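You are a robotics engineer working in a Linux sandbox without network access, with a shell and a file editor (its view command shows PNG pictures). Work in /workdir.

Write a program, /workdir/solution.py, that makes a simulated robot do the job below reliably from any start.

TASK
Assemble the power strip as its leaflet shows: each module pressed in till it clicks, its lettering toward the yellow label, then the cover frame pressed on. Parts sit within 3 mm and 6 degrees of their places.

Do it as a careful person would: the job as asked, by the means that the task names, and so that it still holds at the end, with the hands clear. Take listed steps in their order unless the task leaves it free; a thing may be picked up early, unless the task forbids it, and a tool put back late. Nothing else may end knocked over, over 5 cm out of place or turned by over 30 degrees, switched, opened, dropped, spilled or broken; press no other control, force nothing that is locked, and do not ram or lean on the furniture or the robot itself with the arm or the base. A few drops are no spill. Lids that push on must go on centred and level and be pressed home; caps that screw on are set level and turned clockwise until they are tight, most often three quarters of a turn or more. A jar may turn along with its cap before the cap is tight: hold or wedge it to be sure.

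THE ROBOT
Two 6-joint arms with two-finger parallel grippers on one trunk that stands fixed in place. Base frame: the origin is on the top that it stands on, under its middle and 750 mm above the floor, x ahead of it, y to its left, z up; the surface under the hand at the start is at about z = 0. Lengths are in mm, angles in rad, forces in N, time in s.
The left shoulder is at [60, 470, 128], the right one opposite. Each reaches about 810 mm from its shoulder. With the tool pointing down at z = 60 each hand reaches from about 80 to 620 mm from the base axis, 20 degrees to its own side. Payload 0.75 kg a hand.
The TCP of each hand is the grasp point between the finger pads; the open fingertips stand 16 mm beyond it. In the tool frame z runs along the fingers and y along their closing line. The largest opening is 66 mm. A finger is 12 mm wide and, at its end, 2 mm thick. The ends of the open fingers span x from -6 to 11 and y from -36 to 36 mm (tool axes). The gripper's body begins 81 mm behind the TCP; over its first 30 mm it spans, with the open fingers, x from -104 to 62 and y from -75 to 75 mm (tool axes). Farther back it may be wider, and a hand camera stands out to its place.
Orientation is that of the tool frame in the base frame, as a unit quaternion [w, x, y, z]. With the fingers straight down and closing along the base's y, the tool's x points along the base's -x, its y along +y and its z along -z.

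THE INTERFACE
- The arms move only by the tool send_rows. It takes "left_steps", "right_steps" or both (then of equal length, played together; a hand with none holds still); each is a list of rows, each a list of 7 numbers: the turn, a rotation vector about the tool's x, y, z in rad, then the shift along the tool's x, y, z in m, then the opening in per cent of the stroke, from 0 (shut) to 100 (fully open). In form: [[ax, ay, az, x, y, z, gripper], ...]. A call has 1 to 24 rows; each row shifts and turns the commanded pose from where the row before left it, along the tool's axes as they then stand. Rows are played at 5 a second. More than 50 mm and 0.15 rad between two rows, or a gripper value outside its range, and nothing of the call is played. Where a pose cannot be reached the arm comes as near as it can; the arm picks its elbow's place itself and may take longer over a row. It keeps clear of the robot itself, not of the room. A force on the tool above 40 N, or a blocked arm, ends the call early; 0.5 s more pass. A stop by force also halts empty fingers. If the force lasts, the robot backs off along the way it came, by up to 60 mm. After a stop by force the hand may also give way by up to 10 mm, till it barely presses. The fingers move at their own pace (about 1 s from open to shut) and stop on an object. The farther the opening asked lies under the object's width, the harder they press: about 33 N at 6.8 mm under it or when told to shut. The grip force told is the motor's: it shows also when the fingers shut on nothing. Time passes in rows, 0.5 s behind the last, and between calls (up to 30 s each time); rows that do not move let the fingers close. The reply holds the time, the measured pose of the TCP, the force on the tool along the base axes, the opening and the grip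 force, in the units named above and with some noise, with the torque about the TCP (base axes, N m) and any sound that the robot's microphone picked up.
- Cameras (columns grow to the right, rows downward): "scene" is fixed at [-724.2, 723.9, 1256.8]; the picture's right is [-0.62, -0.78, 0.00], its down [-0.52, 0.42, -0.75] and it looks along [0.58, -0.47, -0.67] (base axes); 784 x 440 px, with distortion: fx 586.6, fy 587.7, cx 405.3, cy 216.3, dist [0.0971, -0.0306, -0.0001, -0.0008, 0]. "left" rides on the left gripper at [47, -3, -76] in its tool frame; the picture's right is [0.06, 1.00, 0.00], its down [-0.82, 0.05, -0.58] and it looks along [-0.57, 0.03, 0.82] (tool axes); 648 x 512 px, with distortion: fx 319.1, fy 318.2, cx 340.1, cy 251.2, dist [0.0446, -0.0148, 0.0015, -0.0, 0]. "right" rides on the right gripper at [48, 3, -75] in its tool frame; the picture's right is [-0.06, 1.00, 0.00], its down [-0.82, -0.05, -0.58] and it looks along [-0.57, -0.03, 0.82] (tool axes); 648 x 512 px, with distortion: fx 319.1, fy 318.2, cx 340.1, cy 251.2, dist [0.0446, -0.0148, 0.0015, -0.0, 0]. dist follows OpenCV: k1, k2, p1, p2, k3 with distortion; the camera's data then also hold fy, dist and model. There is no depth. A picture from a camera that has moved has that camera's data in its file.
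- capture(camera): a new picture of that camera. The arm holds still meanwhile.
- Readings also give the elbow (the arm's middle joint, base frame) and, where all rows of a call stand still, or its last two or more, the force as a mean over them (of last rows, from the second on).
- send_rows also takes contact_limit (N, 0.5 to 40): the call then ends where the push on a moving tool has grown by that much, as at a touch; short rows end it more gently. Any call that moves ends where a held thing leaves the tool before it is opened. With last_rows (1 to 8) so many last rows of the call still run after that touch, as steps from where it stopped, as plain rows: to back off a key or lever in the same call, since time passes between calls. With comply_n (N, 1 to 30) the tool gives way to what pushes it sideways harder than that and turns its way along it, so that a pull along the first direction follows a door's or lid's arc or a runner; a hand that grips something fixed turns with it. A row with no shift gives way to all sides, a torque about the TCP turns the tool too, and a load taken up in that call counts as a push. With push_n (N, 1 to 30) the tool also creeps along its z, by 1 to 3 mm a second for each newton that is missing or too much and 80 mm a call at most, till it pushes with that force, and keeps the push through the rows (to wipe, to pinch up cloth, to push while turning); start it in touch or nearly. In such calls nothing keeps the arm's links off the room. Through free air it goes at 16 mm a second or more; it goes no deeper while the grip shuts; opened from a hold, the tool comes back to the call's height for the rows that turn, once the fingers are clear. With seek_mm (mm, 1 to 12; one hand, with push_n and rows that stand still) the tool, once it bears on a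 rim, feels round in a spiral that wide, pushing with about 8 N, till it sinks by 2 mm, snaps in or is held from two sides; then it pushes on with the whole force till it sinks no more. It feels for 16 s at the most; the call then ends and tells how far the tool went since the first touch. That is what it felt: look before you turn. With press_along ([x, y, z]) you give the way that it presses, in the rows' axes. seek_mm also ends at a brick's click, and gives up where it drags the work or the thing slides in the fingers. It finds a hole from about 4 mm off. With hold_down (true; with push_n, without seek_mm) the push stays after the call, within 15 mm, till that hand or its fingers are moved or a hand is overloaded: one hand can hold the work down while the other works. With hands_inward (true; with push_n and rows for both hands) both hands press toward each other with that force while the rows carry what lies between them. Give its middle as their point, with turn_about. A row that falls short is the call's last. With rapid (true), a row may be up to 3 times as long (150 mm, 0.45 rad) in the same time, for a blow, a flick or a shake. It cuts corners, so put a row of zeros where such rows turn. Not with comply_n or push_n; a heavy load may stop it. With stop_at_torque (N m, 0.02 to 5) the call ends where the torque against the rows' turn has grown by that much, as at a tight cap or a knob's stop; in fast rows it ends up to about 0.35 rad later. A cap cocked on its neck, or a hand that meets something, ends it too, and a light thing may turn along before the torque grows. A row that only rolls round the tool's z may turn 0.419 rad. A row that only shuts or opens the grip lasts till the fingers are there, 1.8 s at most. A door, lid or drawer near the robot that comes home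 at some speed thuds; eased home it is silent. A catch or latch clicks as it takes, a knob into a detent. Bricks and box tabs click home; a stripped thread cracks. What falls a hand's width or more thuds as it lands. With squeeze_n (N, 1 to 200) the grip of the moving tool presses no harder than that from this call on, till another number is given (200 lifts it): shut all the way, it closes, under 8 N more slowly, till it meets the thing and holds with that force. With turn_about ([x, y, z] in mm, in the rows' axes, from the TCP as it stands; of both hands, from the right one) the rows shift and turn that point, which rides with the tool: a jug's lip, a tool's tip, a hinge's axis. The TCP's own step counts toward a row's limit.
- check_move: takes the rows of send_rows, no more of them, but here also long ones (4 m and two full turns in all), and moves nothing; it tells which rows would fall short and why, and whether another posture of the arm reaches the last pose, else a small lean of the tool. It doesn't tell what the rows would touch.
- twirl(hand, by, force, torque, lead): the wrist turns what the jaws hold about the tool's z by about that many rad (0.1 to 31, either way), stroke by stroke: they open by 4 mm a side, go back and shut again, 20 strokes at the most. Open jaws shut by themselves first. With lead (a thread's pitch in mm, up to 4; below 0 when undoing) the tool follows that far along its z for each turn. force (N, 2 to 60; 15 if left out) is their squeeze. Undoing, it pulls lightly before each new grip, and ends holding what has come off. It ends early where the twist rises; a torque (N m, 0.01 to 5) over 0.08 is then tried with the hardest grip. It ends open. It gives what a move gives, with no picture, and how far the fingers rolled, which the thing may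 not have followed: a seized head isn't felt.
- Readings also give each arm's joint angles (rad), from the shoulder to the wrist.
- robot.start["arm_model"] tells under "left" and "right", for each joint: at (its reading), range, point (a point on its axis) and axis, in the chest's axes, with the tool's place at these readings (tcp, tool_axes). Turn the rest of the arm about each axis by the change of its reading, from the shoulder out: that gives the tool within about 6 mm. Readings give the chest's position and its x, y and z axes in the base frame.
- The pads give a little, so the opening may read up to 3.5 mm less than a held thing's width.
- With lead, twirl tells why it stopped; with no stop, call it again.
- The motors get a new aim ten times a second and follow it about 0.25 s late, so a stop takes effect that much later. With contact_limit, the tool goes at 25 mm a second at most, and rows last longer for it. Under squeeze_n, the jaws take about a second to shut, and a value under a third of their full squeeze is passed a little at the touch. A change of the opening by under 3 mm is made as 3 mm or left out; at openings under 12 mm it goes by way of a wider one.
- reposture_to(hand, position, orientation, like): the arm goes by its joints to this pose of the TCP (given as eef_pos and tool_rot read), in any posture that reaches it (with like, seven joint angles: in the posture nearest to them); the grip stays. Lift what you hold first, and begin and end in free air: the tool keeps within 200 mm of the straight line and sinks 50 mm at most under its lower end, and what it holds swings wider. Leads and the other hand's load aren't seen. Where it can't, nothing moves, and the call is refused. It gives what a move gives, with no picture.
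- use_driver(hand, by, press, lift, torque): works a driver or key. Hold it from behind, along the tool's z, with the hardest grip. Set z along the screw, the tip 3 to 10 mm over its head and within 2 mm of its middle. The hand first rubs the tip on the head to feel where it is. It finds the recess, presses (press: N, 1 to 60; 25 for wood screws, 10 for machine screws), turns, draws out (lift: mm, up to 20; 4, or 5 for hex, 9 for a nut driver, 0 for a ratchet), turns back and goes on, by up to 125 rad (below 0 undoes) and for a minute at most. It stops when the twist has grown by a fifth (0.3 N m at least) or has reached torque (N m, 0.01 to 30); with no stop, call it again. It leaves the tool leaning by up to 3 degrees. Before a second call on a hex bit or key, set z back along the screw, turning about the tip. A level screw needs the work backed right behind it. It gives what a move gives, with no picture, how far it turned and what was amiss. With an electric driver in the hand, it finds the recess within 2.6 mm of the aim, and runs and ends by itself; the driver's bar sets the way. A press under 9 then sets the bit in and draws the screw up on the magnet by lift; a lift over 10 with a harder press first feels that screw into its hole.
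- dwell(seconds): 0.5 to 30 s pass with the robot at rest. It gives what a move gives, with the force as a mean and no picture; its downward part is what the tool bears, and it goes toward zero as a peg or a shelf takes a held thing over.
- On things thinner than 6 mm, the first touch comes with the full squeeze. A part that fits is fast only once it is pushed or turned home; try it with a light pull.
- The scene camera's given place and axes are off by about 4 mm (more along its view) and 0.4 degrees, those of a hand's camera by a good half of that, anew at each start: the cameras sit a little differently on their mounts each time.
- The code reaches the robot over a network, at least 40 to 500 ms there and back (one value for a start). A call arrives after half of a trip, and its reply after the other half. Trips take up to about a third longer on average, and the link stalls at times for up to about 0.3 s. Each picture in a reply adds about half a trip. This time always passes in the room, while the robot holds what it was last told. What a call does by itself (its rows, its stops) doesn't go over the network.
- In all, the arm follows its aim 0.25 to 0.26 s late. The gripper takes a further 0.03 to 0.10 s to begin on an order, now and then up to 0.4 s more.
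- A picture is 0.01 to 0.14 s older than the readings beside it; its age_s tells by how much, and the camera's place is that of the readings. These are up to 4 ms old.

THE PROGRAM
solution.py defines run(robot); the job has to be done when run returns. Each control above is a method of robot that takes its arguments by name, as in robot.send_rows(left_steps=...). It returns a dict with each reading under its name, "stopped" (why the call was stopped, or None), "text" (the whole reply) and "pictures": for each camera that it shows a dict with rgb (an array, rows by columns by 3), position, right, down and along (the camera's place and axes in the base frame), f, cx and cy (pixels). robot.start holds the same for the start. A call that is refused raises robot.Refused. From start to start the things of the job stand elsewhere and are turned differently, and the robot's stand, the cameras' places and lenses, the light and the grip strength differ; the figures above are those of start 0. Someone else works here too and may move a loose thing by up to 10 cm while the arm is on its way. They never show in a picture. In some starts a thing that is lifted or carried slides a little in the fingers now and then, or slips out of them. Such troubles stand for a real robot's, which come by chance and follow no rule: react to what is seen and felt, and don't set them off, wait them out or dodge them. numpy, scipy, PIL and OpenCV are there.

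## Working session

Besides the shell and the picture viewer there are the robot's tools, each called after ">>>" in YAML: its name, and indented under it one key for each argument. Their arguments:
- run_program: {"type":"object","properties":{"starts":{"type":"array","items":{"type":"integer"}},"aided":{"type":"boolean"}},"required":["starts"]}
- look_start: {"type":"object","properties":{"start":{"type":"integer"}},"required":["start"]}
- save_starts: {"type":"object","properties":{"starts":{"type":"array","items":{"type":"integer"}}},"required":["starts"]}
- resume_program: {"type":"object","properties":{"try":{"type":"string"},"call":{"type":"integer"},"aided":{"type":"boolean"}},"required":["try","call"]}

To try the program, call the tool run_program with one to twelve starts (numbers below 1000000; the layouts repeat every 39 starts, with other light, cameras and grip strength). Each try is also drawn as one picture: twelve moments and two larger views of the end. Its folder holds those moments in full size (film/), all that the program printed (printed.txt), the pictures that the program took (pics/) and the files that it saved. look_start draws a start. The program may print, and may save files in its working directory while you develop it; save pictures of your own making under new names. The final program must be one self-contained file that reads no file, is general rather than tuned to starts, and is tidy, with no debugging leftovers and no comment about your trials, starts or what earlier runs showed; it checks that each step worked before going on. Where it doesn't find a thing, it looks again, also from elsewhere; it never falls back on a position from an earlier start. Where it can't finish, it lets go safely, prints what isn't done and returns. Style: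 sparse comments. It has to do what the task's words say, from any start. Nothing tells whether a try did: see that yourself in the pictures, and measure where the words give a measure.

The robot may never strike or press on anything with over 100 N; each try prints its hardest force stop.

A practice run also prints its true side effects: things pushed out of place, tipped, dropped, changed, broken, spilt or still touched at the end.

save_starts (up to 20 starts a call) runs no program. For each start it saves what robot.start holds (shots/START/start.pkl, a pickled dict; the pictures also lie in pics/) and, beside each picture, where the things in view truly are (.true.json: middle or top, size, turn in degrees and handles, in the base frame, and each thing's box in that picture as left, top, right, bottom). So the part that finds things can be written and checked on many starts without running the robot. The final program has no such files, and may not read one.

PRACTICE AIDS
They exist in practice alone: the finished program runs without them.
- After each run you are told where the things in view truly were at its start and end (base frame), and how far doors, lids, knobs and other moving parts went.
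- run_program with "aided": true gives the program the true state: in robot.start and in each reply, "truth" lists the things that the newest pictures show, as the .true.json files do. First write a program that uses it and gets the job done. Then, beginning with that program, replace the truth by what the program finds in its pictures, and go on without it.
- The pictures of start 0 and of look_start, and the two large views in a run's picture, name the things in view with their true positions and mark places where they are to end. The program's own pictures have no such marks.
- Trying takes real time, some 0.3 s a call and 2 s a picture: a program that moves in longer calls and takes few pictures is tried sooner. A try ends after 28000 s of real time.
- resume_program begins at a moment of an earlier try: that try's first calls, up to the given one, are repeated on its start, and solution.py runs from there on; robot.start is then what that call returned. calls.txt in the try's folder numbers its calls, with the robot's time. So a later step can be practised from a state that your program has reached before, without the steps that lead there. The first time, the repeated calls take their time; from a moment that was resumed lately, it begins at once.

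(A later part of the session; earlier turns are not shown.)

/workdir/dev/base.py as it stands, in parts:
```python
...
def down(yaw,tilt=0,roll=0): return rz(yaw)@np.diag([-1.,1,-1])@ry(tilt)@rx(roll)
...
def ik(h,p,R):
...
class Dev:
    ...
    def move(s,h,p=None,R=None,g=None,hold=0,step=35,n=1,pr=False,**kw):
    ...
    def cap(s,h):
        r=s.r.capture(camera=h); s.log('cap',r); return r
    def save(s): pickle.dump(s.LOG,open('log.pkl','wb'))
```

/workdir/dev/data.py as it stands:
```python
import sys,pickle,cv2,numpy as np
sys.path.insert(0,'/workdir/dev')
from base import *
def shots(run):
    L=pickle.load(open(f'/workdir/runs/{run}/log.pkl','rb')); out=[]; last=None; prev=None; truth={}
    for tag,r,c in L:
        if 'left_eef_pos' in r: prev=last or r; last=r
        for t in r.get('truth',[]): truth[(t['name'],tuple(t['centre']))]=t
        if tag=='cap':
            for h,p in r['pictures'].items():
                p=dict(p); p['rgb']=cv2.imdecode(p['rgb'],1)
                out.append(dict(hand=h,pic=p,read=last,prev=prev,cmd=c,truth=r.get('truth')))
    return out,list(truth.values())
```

View /workdir/v/a.png

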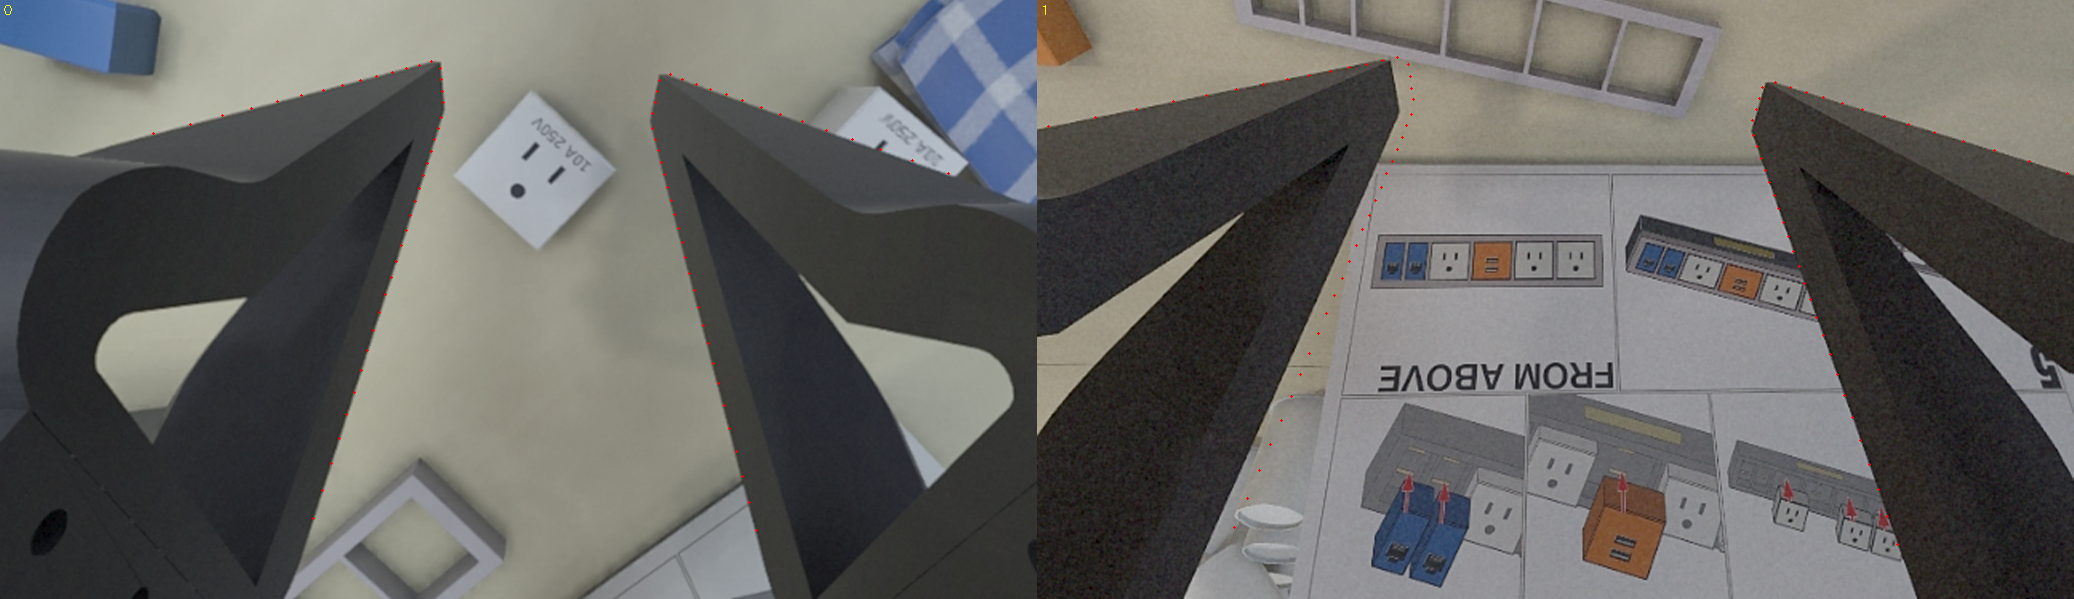

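```bash
cd /workdir
cat > dev/ex3.py <<'E'
def run(robot):
    D=Dev(robot)
    for h,sg in (('left',1),('right',-1)): D.move(h,[230,sg*400,320],down(0))
    D.cap('scene')
    for h,sg in (('left',1),('right',-1)):
        for x,y,yaw,tilt in ((250,360,0,33),(200,270,-75,30),(240,130,-130,25),(220,140,-20,28),(180,120,40,10)):
            D.move(h,[x,sg*y,315],down(sg*yaw,tilt),hold=1,pr=False); D.cap(h)
            q=ik(h,*D.cmd[h]); e=np.array(D.last[h+'_eef_pos'])-D.cmd[h][0]
            if np.abs(e).max()>12: print(h,x,y,q,e)
        D.move(h,[230,sg*400,320],down(0))
    D.save()
E
cat dev/base.py dev/ex3.py > solution.py; cd dev; python3 -c "
from base import *
for x,y,yaw,tilt in ((250,360,0,33),(200,270,-75,30),(240,130,-130,25),(220,140,-20,28),(180,120,40,10)): print(ik('left',[x,y,315],down(yaw,tilt)), np.array([x,y,315])-200*down(yaw,tilt)[:,2])
"
```

```text
[ 0.35278083 -0.1224856   0.          1.52783234  0.24803773  2.26821849
  0.46073426] [358.927807   360.         482.73411359]
[ 1.06073857 -0.04760439  0.          1.42585571 -0.16083544  2.26716343
 -0.31978987] [225.88190451 173.40741737 488.20508076]
[ 1.26949482  0.27722527  0.          0.96887167 -0.42472892  2.10102988
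 -1.178674  ] [185.66924355  65.25112581 496.26155741]
[0.9700497  0.33981701 0.         0.8900958  0.3698879  2.28503306
 0.81209443] [308.23179264 107.88625376 491.58951857]
[1.15024088 0.04047723 0.         1.23860077 0.17278561 1.81074777
 1.8938866 ] [206.60444431 142.32377941 511.9615506 ]
```

>>> run_program:
  starts: [0,2,5,9,13,21,25,27]
  aided: true

```text
start 0: the program ran to its end; ended at 37 s after 25 calls; force stops 0; side effects: none; picture: runs/007_start0/film.png
truly, at the start (base frame, mm): strip housing middle [139.0, -113.0, 15.0], turned -5.0 degrees; white socket module middle [237.0, 94.0, 13.0], turned 100.0 degrees; white socket module middle [245.0, -213.0, 13.0], turned -148.0 degrees; orange charger module middle [358.0, -285.0, 13.0], turned -88.0 degrees; white socket module middle [146.0, 132.0, 13.0], turned -102.0 degrees; blue data module middle [432.0, -206.0, 11.0], turned 90.0 degrees; blue data module middle [149.0, -3.0, 11.0], turned 10.0 degrees; cover frame middle [346.0, -51.0, 6.0], turned -99.0 degrees; power strip leaflet middle [529.0, 83.0, 133.0], turned -86.0 degrees
truly, at the end (base frame, mm): strip housing middle [139.0, -113.0, 15.0], turned -5.0 degrees; white socket module middle [237.0, 94.0, 13.0], turned 100.0 degrees; white socket module middle [245.0, -213.0, 13.0], turned -148.0 degrees; orange charger module middle [358.0, -285.0, 13.0], turned -88.0 degrees; white socket module middle [146.0, 132.0, 13.0], turned -102.0 degrees; blue data module middle [432.0, -206.0, 11.0], turned 90.0 degrees; blue data module middle [149.0, -3.0, 11.0], turned 10.0 degrees; cover frame middle [346.0, -51.0, 6.0], turned -99.0 degrees; tea towel middle [446.0, 465.0, 3.0], its own corners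 [[320.0, 565.0, 1.0], [319.0, 559.0, 3.0], [327.0, 560.0, 4.0], [330.0, 563.0, 7.0]], 26% lying open; power strip leaflet middle [529.0, 83.0, 133.0], turned -86.0 degrees
left 200 270 [ 1.06073857 -0.04760439  0.          1.42585571 -0.16083544  2.26716343
 -0.31978987] [35.7 87.8 -4.2]
left 240 130 [ 1.26949482  0.27722527  0.          0.96887167 -0.42472892  2.10102988
 -1.178674  ] [ 16.5 224.2  -4.5]
left 220 140 [0.9700497  0.33981701 0.         0.8900958  0.3698879  2.28503306
 0.81209443] [ 37.3 191.6  -3.4]
left 180 120 [1.15024088 0.04047723 0.         1.23860077 0.17278561 1.81074777
 1.8938866 ] [101.  187.6  -4.8]
right 200 270 [ 1.06073857 -0.04760439  0.          1.42585571 -0.16083544  2.26716343
 -0.31978987] [ 37.4 -84.6  -4.2]
right 240 130 [ 1.26949482  0.27722527  0.          0.96887167 -0.42472892  2.10102988
 -1.178674  ] [   7.1 -223.2   -4.9]
right 220 140 [0.9700497  0.33981701 0.         0.8900958  0.3698879  2.28503306
 0.81209443] [  29.  -190.7   -4.1]
right 180 120 [1.15024088 0.04047723 0.         1.23860077 0.17278561 1.81074777
 1.8938866 ] [  93.9 -191.1   -7.7]

start 2: the program ran to its end; ended at 37 s after 25 calls; force stops 0; side effects: none; picture: runs/007_start2/film.png
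truly, at the start (base frame, mm): strip housing middle [108.0, -3.0, 15.0], turned 82.0 degrees; white socket module middle [198.0, -34.0, 13.0], turned 97.0 degrees; white socket module middle [274.0, -119.0, 13.0], turned 146.0 degrees; orange charger module middle [445.0, -364.0, 13.0], turned 29.0 degrees; white socket module middle [198.0, 172.0, 13.0], turned 109.0 degrees; blue data module middle [132.0, -337.0, 11.0], turned -175.0 degrees; blue data module middle [240.0, 104.0, 11.0], turned -106.0 degrees; cover frame middle [377.0, -24.0, 6.0], turned -94.0 degrees; power strip leaflet middle [529.0, 100.0, 133.0], turned -90.0 degrees; tea towel middle [446.0, 465.0, 3.0], its own corners [[320.0, 565.0, 1.0], [319.0, 559.0, 3.0], [327.0, 560.0, 4.0], [330.0, 563.0, 7.0]], 26% lying open
truly, at the end (base frame, mm): strip housing middle [108.0, -3.0, 15.0], turned 82.0 degrees; white socket module middle [198.0, -34.0, 13.0], turned 97.0 degrees; white socket module middle [274.0, -119.0, 13.0], turned 146.0 degrees; orange charger module middle [445.0, -364.0, 13.0], turned 29.0 degrees; white socket module middle [198.0, 172.0, 13.0], turned 109.0 degrees; blue data module middle [132.0, -337.0, 11.0], turned -175.0 degrees; blue data module middle [240.0, 104.0, 11.0], turned -106.0 degrees; cover frame middle [377.0, -24.0, 6.0], turned -94.0 degrees; tea towel middle [446.0, 465.0, 3.0], its own corners [[320.0, 565.0, 1.0], [319.0, 559.0, 3.0], [327.0, 560.0, 4.0], [330.0, 563.0, 7.0]], 26% lying open; power strip leaflet middle [529.0, 100.0, 133.0], turned -90.0 degrees
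left 200 270 [ 1.06073857 -0.04760439  0.          1.42585571 -0.16083544  2.26716343
 -0.31978987] [37.5 84.4 -3.8]
left 240 130 [ 1.26949482  0.27722527  0.          0.96887167 -0.42472892  2.10102988
 -1.178674  ] [  7.1 222.3  -4.5]
left 220 140 [0.9700497  0.33981701 0.         0.8900958  0.3698879  2.28503306
 0.81209443] [ 27.3 189.9  -3.9]
left 180 120 [1.15024088 0.04047723 0.         1.23860077 0.17278561 1.81074777
 1.8938866 ] [ 92.7 190.6  -5.9]
right 200 270 [ 1.06073857 -0.04760439  0.          1.42585571 -0.16083544  2.26716343
 -0.31978987] [ 37.  -86.2  -3.1]
right 240 130 [ 1.26949482  0.27722527  0.          0.96887167 -0.42472892  2.10102988
 -1.178674  ] [   6.5 -223.9   -3.9]
right 220 140 [0.9700497  0.33981701 0.         0.8900958  0.3698879  2.28503306
 0.81209443] [  28.5 -192.2   -3.7]
right 180 120 [1.15024088 0.04047723 0.         1.23860077 0.17278561 1.81074777
 1.8938866 ] [  92.9 -192.9   -5.5]

start 5: the program ran to its end; ended at 36 s after 25 calls; force stops 0; side effects: none; picture: runs/007_start5/film.png
truly, at the start (base frame, mm): strip housing middle [202.0, 23.0, 15.0], turned 69.0 degrees; white socket module middle [300.0, 366.0, 13.0], turned 0.0 degrees; white socket module middle [142.0, -256.0, 13.0], turned -78.0 degrees; orange charger module middle [-26.0, -175.0, 13.0], turned -172.0 degrees; white socket module middle [141.0, 254.0, 13.0], turned 39.0 degrees; blue data module middle [232.0, -161.0, 11.0], turned 140.0 degrees; blue data module middle [249.0, 237.0, 11.0], turned 39.0 degrees; cover frame middle [322.0, 2.0, 6.0], turned -90.0 degrees; tea towel middle [396.0, 515.0, 3.0], its own corners [[270.0, 615.0, 1.0], [269.0, 609.0, 3.0], [277.0, 610.0, 4.0], [280.0, 613.0, 7.0]],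 26% lying open; power strip leaflet middle [479.0, 122.0, 133.0], turned -86.0 degrees; used paper cup middle [716.0, -76.0, 46.0], turned -111.0 degrees; used paper cup middle [719.0, -186.0, 46.0], turned -90.0 degrees
truly, at the end (base frame, mm): strip housing middle [202.0, 23.0, 15.0], turned 69.0 degrees; white socket module middle [300.0, 366.0, 13.0], turned 0.0 degrees; white socket module middle [142.0, -256.0, 13.0], turned -78.0 degrees; orange charger module middle [-26.0, -175.0, 13.0], turned -172.0 degrees; white socket module middle [141.0, 254.0, 13.0], turned 39.0 degrees; blue data module middle [232.0, -161.0, 11.0], turned 140.0 degrees; blue data module middle [249.0, 237.0, 11.0], turned 39.0 degrees; cover frame middle [322.0, 2.0, 6.0], turned -90.0 degrees; power strip leaflet middle [479.0, 122.0, 133.0], turned -86.0 degrees; tea towel middle [396.0, 515.0, 3.0], its own corners [[270.0, 615.0, 1.0], [269.0, 609.0, 3.0], [277.0, 610.0, 4.0], [280.0, 613.0, 7.0]], 26% lying open
left 200 270 [ 1.06073857 -0.04760439  0.          1.42585571 -0.16083544  2.26716343
 -0.31978987] [39.8 89.3 -2.4]
left 240 130 [ 1.26949482  0.27722527  0.          0.96887167 -0.42472892  2.10102988
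 -1.178674  ] [  9.4 228.   -3.9]
left 220 140 [0.9700497  0.33981701 0.         0.8900958  0.3698879  2.28503306
 0.81209443] [ 33.1 196.4  -2.5]
left 180 120 [1.15024088 0.04047723 0.         1.23860077 0.17278561 1.81074777
 1.8938866 ] [ 97.1 199.1  -4.6]
right 200 270 [ 1.06073857 -0.04760439  0.          1.42585571 -0.16083544  2.26716343
 -0.31978987] [ 35.7 -86.2  -3.9]
right 240 130 [ 1.26949482  0.27722527  0.          0.96887167 -0.42472892  2.10102988
 -1.178674  ] [   5.9 -224.8   -4.9]
right 220 140 [0.9700497  0.33981701 0.         0.8900958  0.3698879  2.28503306
 0.81209443] [  27.8 -192.4   -4.7]
right 180 120 [1.15024088 0.04047723 0.         1.23860077 0.17278561 1.81074777
 1.8938866 ] [  93.  -192.8   -5.5]

start 9: the program ran to its end; ended at 30 s after 25 calls; force stops 0; side effects: none; picture: runs/007_start9/film.png
truly, at the start (base frame, mm): strip housing middle [176.0, -21.0, 15.0], turned -84.0 degrees; white socket module middle [79.0, -166.0, 13.0], turned -115.0 degrees; white socket module middle [163.0, -220.0, 13.0], turned 36.0 degrees; orange charger module middle [273.0, -229.0, 13.0], turned -41.0 degrees; white socket module middle [161.0, 231.0, 13.0], turned 138.0 degrees; blue data module middle [100.0, -330.0, 11.0], turned -62.0 degrees; blue data module middle [56.0, 83.0, 11.0], turned 37.0 degrees; cover frame middle [269.0, 123.0, 6.0], turned -93.0 degrees; power strip leaflet middle [431.0, 103.0, 133.0], turned -87.0 degrees; tea towel middle [346.0, 515.0, 3.0], its own corners [[220.0, 615.0, 1.0], [219.0, 609.0, 3.0], [227.0, 610.0, 4.0], [230.0, 613.0, 7.0]], 26% lying open; used paper cup middle [669.0, -186.0, 46.0], turned -90.0 degrees; pinched used paper cup middle [679.0, -307.0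, 46.0], turned -90.0 degrees
truly, at the end (base frame, mm): strip housing middle [176.0, -21.0, 15.0], turned -84.0 degrees; white socket module middle [79.0, -166.0, 13.0], turned -115.0 degrees; white socket module middle [163.0, -220.0, 13.0], turned 36.0 degrees; orange charger module middle [273.0, -229.0, 13.0], turned -41.0 degrees; white socket module middle [161.0, 231.0, 13.0], turned 138.0 degrees; blue data module middle [100.0, -330.0, 11.0], turned -62.0 degrees; blue data module middle [56.0, 83.0, 11.0], turned 37.0 degrees; cover frame middle [269.0, 123.0, 6.0], turned -93.0 degrees; power strip leaflet middle [431.0, 103.0, 133.0], turned -87.0 degrees; tea towel middle [346.0, 515.0, 3.0], its own corners [[220.0, 615.0, 1.0], [219.0, 609.0, 3.0], [227.0, 610.0, 4.0], [230.0, 613.0, 7.0]], 26% lying open
left 200 270 [ 1.06073857 -0.04760439  0.          1.42585571 -0.16083544  2.26716343
 -0.31978987] [38.2 86.3 -2.8]
left 240 130 [ 1.26949482  0.27722527  0.          0.96887167 -0.42472892  2.10102988
 -1.178674  ] [ 16.4 223.1  -5.2]
left 220 140 [0.9700497  0.33981701 0.         0.8900958  0.3698879  2.28503306
 0.81209443] [ 37.4 188.4  -4.8]
left 180 120 [1.15024088 0.04047723 0.         1.23860077 0.17278561 1.81074777
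 1.8938866 ] [102.3 186.   -7.5]
right 200 270 [ 1.06073857 -0.04760439  0.          1.42585571 -0.16083544  2.26716343
 -0.31978987] [ 35.7 -84.   -3.5]
right 240 130 [ 1.26949482  0.27722527  0.          0.96887167 -0.42472892  2.10102988
 -1.178674  ] [   6.  -222.2   -4.3]
right 220 140 [0.9700497  0.33981701 0.         0.8900958  0.3698879  2.28503306
 0.81209443] [  25.7 -190.6   -3.1]
right 180 120 [1.15024088 0.04047723 0.         1.23860077 0.17278561 1.81074777
 1.8938866 ] [  90.1 -191.5   -5.6]

start 13: the program ran to its end; ended at 27 s after 25 calls; force stops 0; side effects: none; picture: runs/007_start13/film.png
truly, at the start (base frame, mm): strip housing middle [200.0, -48.0, 15.0], turned 54.0 degrees; white socket module middle [349.0, 333.0, 13.0], turned -172.0 degrees; white socket module middle [326.0, -215.0, 13.0], turned -6.0 degrees; orange charger module middle [411.0, -320.0, 13.0], turned 30.0 degrees; white socket module middle [266.0, 243.0, 13.0], turned -176.0 degrees; blue data module middle [209.0, -235.0, 11.0], turned 129.0 degrees; blue data module middle [111.0, 155.0, 11.0], turned 121.0 degrees; cover frame middle [356.0, -13.0, 6.0], turned -90.0 degrees; power strip leaflet middle [523.0, 66.0, 133.0], turned -92.0 degrees; tea towel middle [446.0, 465.0, 3.0], its own corners [[320.0, 565.0, 1.0], [319.0, 559.0, 3.0], [327.0, 560.0, 4.0], [330.0, 563.0, 7.0]], 26% lying open
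truly, at the end (base frame, mm): strip housing middle [200.0, -48.0, 15.0], turned 54.0 degrees; white socket module middle [349.0, 333.0, 13.0], turned -172.0 degrees; white socket module middle [326.0, -215.0, 13.0], turned -6.0 degrees; orange charger module middle [411.0, -320.0, 13.0], turned 30.0 degrees; white socket module middle [266.0, 243.0, 13.0], turned -176.0 degrees; blue data module middle [209.0, -235.0, 11.0], turned 129.0 degrees; blue data module middle [111.0, 155.0, 11.0], turned 121.0 degrees; cover frame middle [356.0, -13.0, 6.0], turned -90.0 degrees; tea towel middle [446.0, 465.0, 3.0], its own corners [[320.0, 565.0, 1.0], [319.0, 559.0, 3.0], [327.0, 560.0, 4.0], [330.0, 563.0, 7.0]], 26% lying open; power strip leaflet middle [523.0, 66.0, 133.0], turned -92.0 degrees
left 200 270 [ 1.06073857 -0.04760439  0.          1.42585571 -0.16083544  2.26716343
 -0.31978987] [41.9 92.3 -1.6]
left 240 130 [ 1.26949482  0.27722527  0.          0.96887167 -0.42472892  2.10102988
 -1.178674  ] [ 12.4 232.1  -2.8]
left 220 140 [0.9700497  0.33981701 0.         0.8900958  0.3698879  2.28503306
 0.81209443] [ 35.8 199.4  -2.2]
left 180 120 [1.15024088 0.04047723 0.         1.23860077 0.17278561 1.81074777
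 1.8938866 ] [100.5 203.5  -5.8]
right 200 270 [ 1.06073857 -0.04760439  0.          1.42585571 -0.16083544  2.26716343
 -0.31978987] [ 35.  -82.1  -4. ]
right 240 130 [ 1.26949482  0.27722527  0.          0.96887167 -0.42472892  2.10102988
 -1.178674  ] [  13.4 -218.6   -5.2]
right 220 140 [0.9700497  0.33981701 0.         0.8900958  0.3698879  2.28503306
 0.81209443] [  33.5 -183.9   -5. ]
right 180 120 [1.15024088 0.04047723 0.         1.23860077 0.17278561 1.81074777
 1.8938866 ] [  98.9 -178.1   -5.6]

start 21: the program ran to its end; ended at 25 s after 25 calls; force stops 0; side effects: none; picture: runs/007_start21/film.png
truly, at the start (base frame, mm): strip housing middle [165.0, 127.0, 15.0], turned -46.0 degrees; white socket module middle [187.0, 347.0, 13.0], turned 66.0 degrees; white socket module middle [246.0, -28.0, 13.0], turned 12.0 degrees; orange charger module middle [381.0, -19.0, 13.0], turned 169.0 degrees; white socket module middle [269.0, 286.0, 13.0], turned -125.0 degrees; blue data module middle [231.0, -201.0, 11.0], turned 150.0 degrees; blue data module middle [310.0, 471.0, 11.0], turned -28.0 degrees; cover frame middle [374.0, 231.0, 6.0], turned -90.0 degrees; power strip leaflet middle [527.0, 294.0, 133.0], turned -89.0 degrees; tea towel middle [446.0, 665.0, 3.0], its own corners [[319.0, 765.0, 1.0], [319.0, 759.0, 3.0], [327.0, 760.0, 4.0], [330.0, 763.0, 7.0]], 26% lying open
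truly, at the end (base frame, mm): strip housing middle [165.0, 127.0, 15.0], turned -46.0 degrees; white socket module middle [187.0, 347.0, 13.0], turned 66.0 degrees; white socket module middle [246.0, -28.0, 13.0], turned 12.0 degrees; orange charger module middle [381.0, -19.0, 13.0], turned 169.0 degrees; white socket module middle [269.0, 286.0, 13.0], turned -125.0 degrees; blue data module middle [231.0, -201.0, 11.0], turned 150.0 degrees; blue data module middle [310.0, 471.0, 11.0], turned -28.0 degrees; cover frame middle [374.0, 231.0, 6.0], turned -90.0 degrees; power strip leaflet middle [527.0, 294.0, 133.0], turned -89.0 degrees
left 200 270 [ 1.06073857 -0.04760439  0.          1.42585571 -0.16083544  2.26716343
 -0.31978987] [37.7 85.2 -3.9]
left 240 130 [ 1.26949482  0.27722527  0.          0.96887167 -0.42472892  2.10102988
 -1.178674  ] [  7.3 223.1  -5.8]
left 220 140 [0.9700497  0.33981701 0.         0.8900958  0.3698879  2.28503306
 0.81209443] [ 28.2 190.1  -3.6]
left 180 120 [1.15024088 0.04047723 0.         1.23860077 0.17278561 1.81074777
 1.8938866 ] [ 93.7 190.6  -7.3]
right 200 270 [ 1.06073857 -0.04760439  0.          1.42585571 -0.16083544  2.26716343
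 -0.31978987] [ 37.1 -84.4  -4.6]
right 240 130 [ 1.26949482  0.27722527  0.          0.96887167 -0.42472892  2.10102988
 -1.178674  ] [   7.5 -222.4   -5.4]
right 220 140 [0.9700497  0.33981701 0.         0.8900958  0.3698879  2.28503306
 0.81209443] [  29.  -188.9   -3.1]
right 180 120 [1.15024088 0.04047723 0.         1.23860077 0.17278561 1.81074777
 1.8938866 ] [  93.1 -190.7   -5.3]

start 25: the program ran to its end; ended at 26 s after 25 calls; force stops 0; side effects: none; picture: runs/007_start25/film.png
truly, at the start (base frame, mm): strip housing middle [229.0, 10.0, 15.0], turned -91.0 degrees; white socket module middle [194.0, 254.0, 13.0], turned -61.0 degrees; white socket module middle [467.0, -120.0, 13.0], turned 8.0 degrees; orange charger module middle [21.0, -95.0, 13.0], turned 79.0 degrees; white socket module middle [298.0, 184.0, 13.0], turned 73.0 degrees; blue data module middle [355.0, -267.0, 11.0], turned -41.0 degrees; blue data module middle [137.0, 59.0, 11.0], turned -99.0 degrees; cover frame middle [315.0, 6.0, 6.0], turned -93.0 degrees; power strip leaflet middle [479.0, 150.0, 133.0], turned -90.0 degrees; used paper cup middle [716.0, -76.0, 46.0], turned -111.0 degrees; used paper cup middle [719.0, -186.0, 46.0], turned -90.0 degrees; tea towel middle [396.0, 515.0, 3.0], its own corners [[270.0, 615.0, 1.0], [269.0, 609.0, 3.0], [277.0, 610.0, 4.0], [280.0, 613.0, 7.0]], 26% lying open
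truly, at the end (base frame, mm): strip housing middle [229.0, 10.0, 15.0], turned -91.0 degrees; white socket module middle [194.0, 254.0, 13.0], turned -61.0 degrees; white socket module middle [467.0, -120.0, 13.0], turned 8.0 degrees; orange charger module middle [21.0, -95.0, 13.0], turned 79.0 degrees; white socket module middle [298.0, 184.0, 13.0], turned 73.0 degrees; blue data module middle [355.0, -267.0, 11.0], turned -41.0 degrees; blue data module middle [137.0, 59.0, 11.0], turned -99.0 degrees; cover frame middle [315.0, 6.0, 6.0], turned -93.0 degrees; power strip leaflet middle [479.0, 150.0, 133.0], turned -90.0 degrees; tea towel middle [396.0, 515.0, 3.0], its own corners [[270.0, 615.0, 1.0], [269.0, 609.0, 3.0], [277.0, 610.0, 4.0], [280.0, 613.0, 7.0]], 26% lying open
left 200 270 [ 1.06073857 -0.04760439  0.          1.42585571 -0.16083544  2.26716343
 -0.31978987] [36.5 84.5 -5. ]
left 240 130 [ 1.26949482  0.27722527  0.          0.96887167 -0.42472892  2.10102988
 -1.178674  ] [  6.4 222.5  -4.8]
left 220 140 [0.9700497  0.33981701 0.         0.8900958  0.3698879  2.28503306
 0.81209443] [ 27.9 190.7  -5.2]
left 180 120 [1.15024088 0.04047723 0.         1.23860077 0.17278561 1.81074777
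 1.8938866 ] [ 93.2 191.1  -6.9]
right 200 270 [ 1.06073857 -0.04760439  0.          1.42585571 -0.16083544  2.26716343
 -0.31978987] [ 33.7 -81.5  -4.7]
right 240 130 [ 1.26949482  0.27722527  0.          0.96887167 -0.42472892  2.10102988
 -1.178674  ] [  13.6 -216.3   -5.1]
right 220 140 [0.9700497  0.33981701 0.         0.8900958  0.3698879  2.28503306
 0.81209443] [  32.5 -184.2   -3.7]
right 180 120 [1.15024088 0.04047723 0.         1.23860077 0.17278561 1.81074777
 1.8938866 ] [  95.9 -179.    -5.6]

start 27: the program ran to its end; ended at 27 s after 25 calls; force stops 0; side effects: none; picture: runs/007_start27/film.png
truly, at the start (base frame, mm): strip housing middle [44.0, 209.0, 15.0], turned -66.0 degrees; white socket module middle [202.0, 22.0, 13.0], turned 77.0 degrees; white socket module middle [82.0, -87.0, 13.0], turned -42.0 degrees; orange charger module middle [190.0, -88.0, 13.0], turned 149.0 degrees; white socket module middle [197.0, 397.0, 13.0], turned -14.0 degrees; blue data module middle [95.0, -15.0, 11.0], turned -139.0 degrees; blue data module middle [164.0, 105.0, 11.0], turned -132.0 degrees; cover frame middle [282.0, 55.0, 6.0], turned -94.0 degrees; power strip leaflet middle [462.0, 231.0, 133.0], turned -90.0 degrees; tea towel middle [396.0, 615.0, 3.0], its own corners [[269.0, 715.0, 1.0], [269.0, 709.0, 3.0], [277.0, 710.0, 4.0], [280.0, 713.0, 7.0]], 26% lying open; pinched used paper cup middle [729.0, -207.0, 46.0], turned -90.0 degrees
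truly, at the end (base frame, mm): strip housing middle [44.0, 209.0, 15.0], turned -66.0 degrees; white socket module middle [202.0, 22.0, 13.0], turned 77.0 degrees; white socket module middle [82.0, -87.0, 13.0], turned -42.0 degrees; orange charger module middle [190.0, -88.0, 13.0], turned 149.0 degrees; white socket module middle [197.0, 397.0, 13.0], turned -14.0 degrees; blue data module middle [95.0, -15.0, 11.0], turned -139.0 degrees; blue data module middle [164.0, 105.0, 11.0], turned -132.0 degrees; cover frame middle [282.0, 55.0, 6.0], turned -94.0 degrees; power strip leaflet middle [462.0, 231.0, 133.0], turned -90.0 degrees
left 200 270 [ 1.06073857 -0.04760439  0.          1.42585571 -0.16083544  2.26716343
 -0.31978987] [40.9 89.3 -2.9]
left 240 130 [ 1.26949482  0.27722527  0.          0.96887167 -0.42472892  2.10102988
 -1.178674  ] [ 10.4 228.2  -3.6]
left 220 140 [0.9700497  0.33981701 0.         0.8900958  0.3698879  2.28503306
 0.81209443] [ 33.7 195.1  -3.9]
left 180 120 [1.15024088 0.04047723 0.         1.23860077 0.17278561 1.81074777
 1.8938866 ] [ 98.8 198.5  -5.2]
right 200 270 [ 1.06073857 -0.04760439  0.          1.42585571 -0.16083544  2.26716343
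 -0.31978987] [ 36.9 -84.8  -4. ]
right 240 130 [ 1.26949482  0.27722527  0.          0.96887167 -0.42472892  2.10102988
 -1.178674  ] [   6.4 -223.2   -4.6]
right 220 140 [0.9700497  0.33981701 0.         0.8900958  0.3698879  2.28503306
 0.81209443] [  28.6 -190.    -4.7]
right 180 120 [1.15024088 0.04047723 0.         1.23860077 0.17278561 1.81074777
 1.8938866 ] [  93.4 -192.1   -6.9]
```

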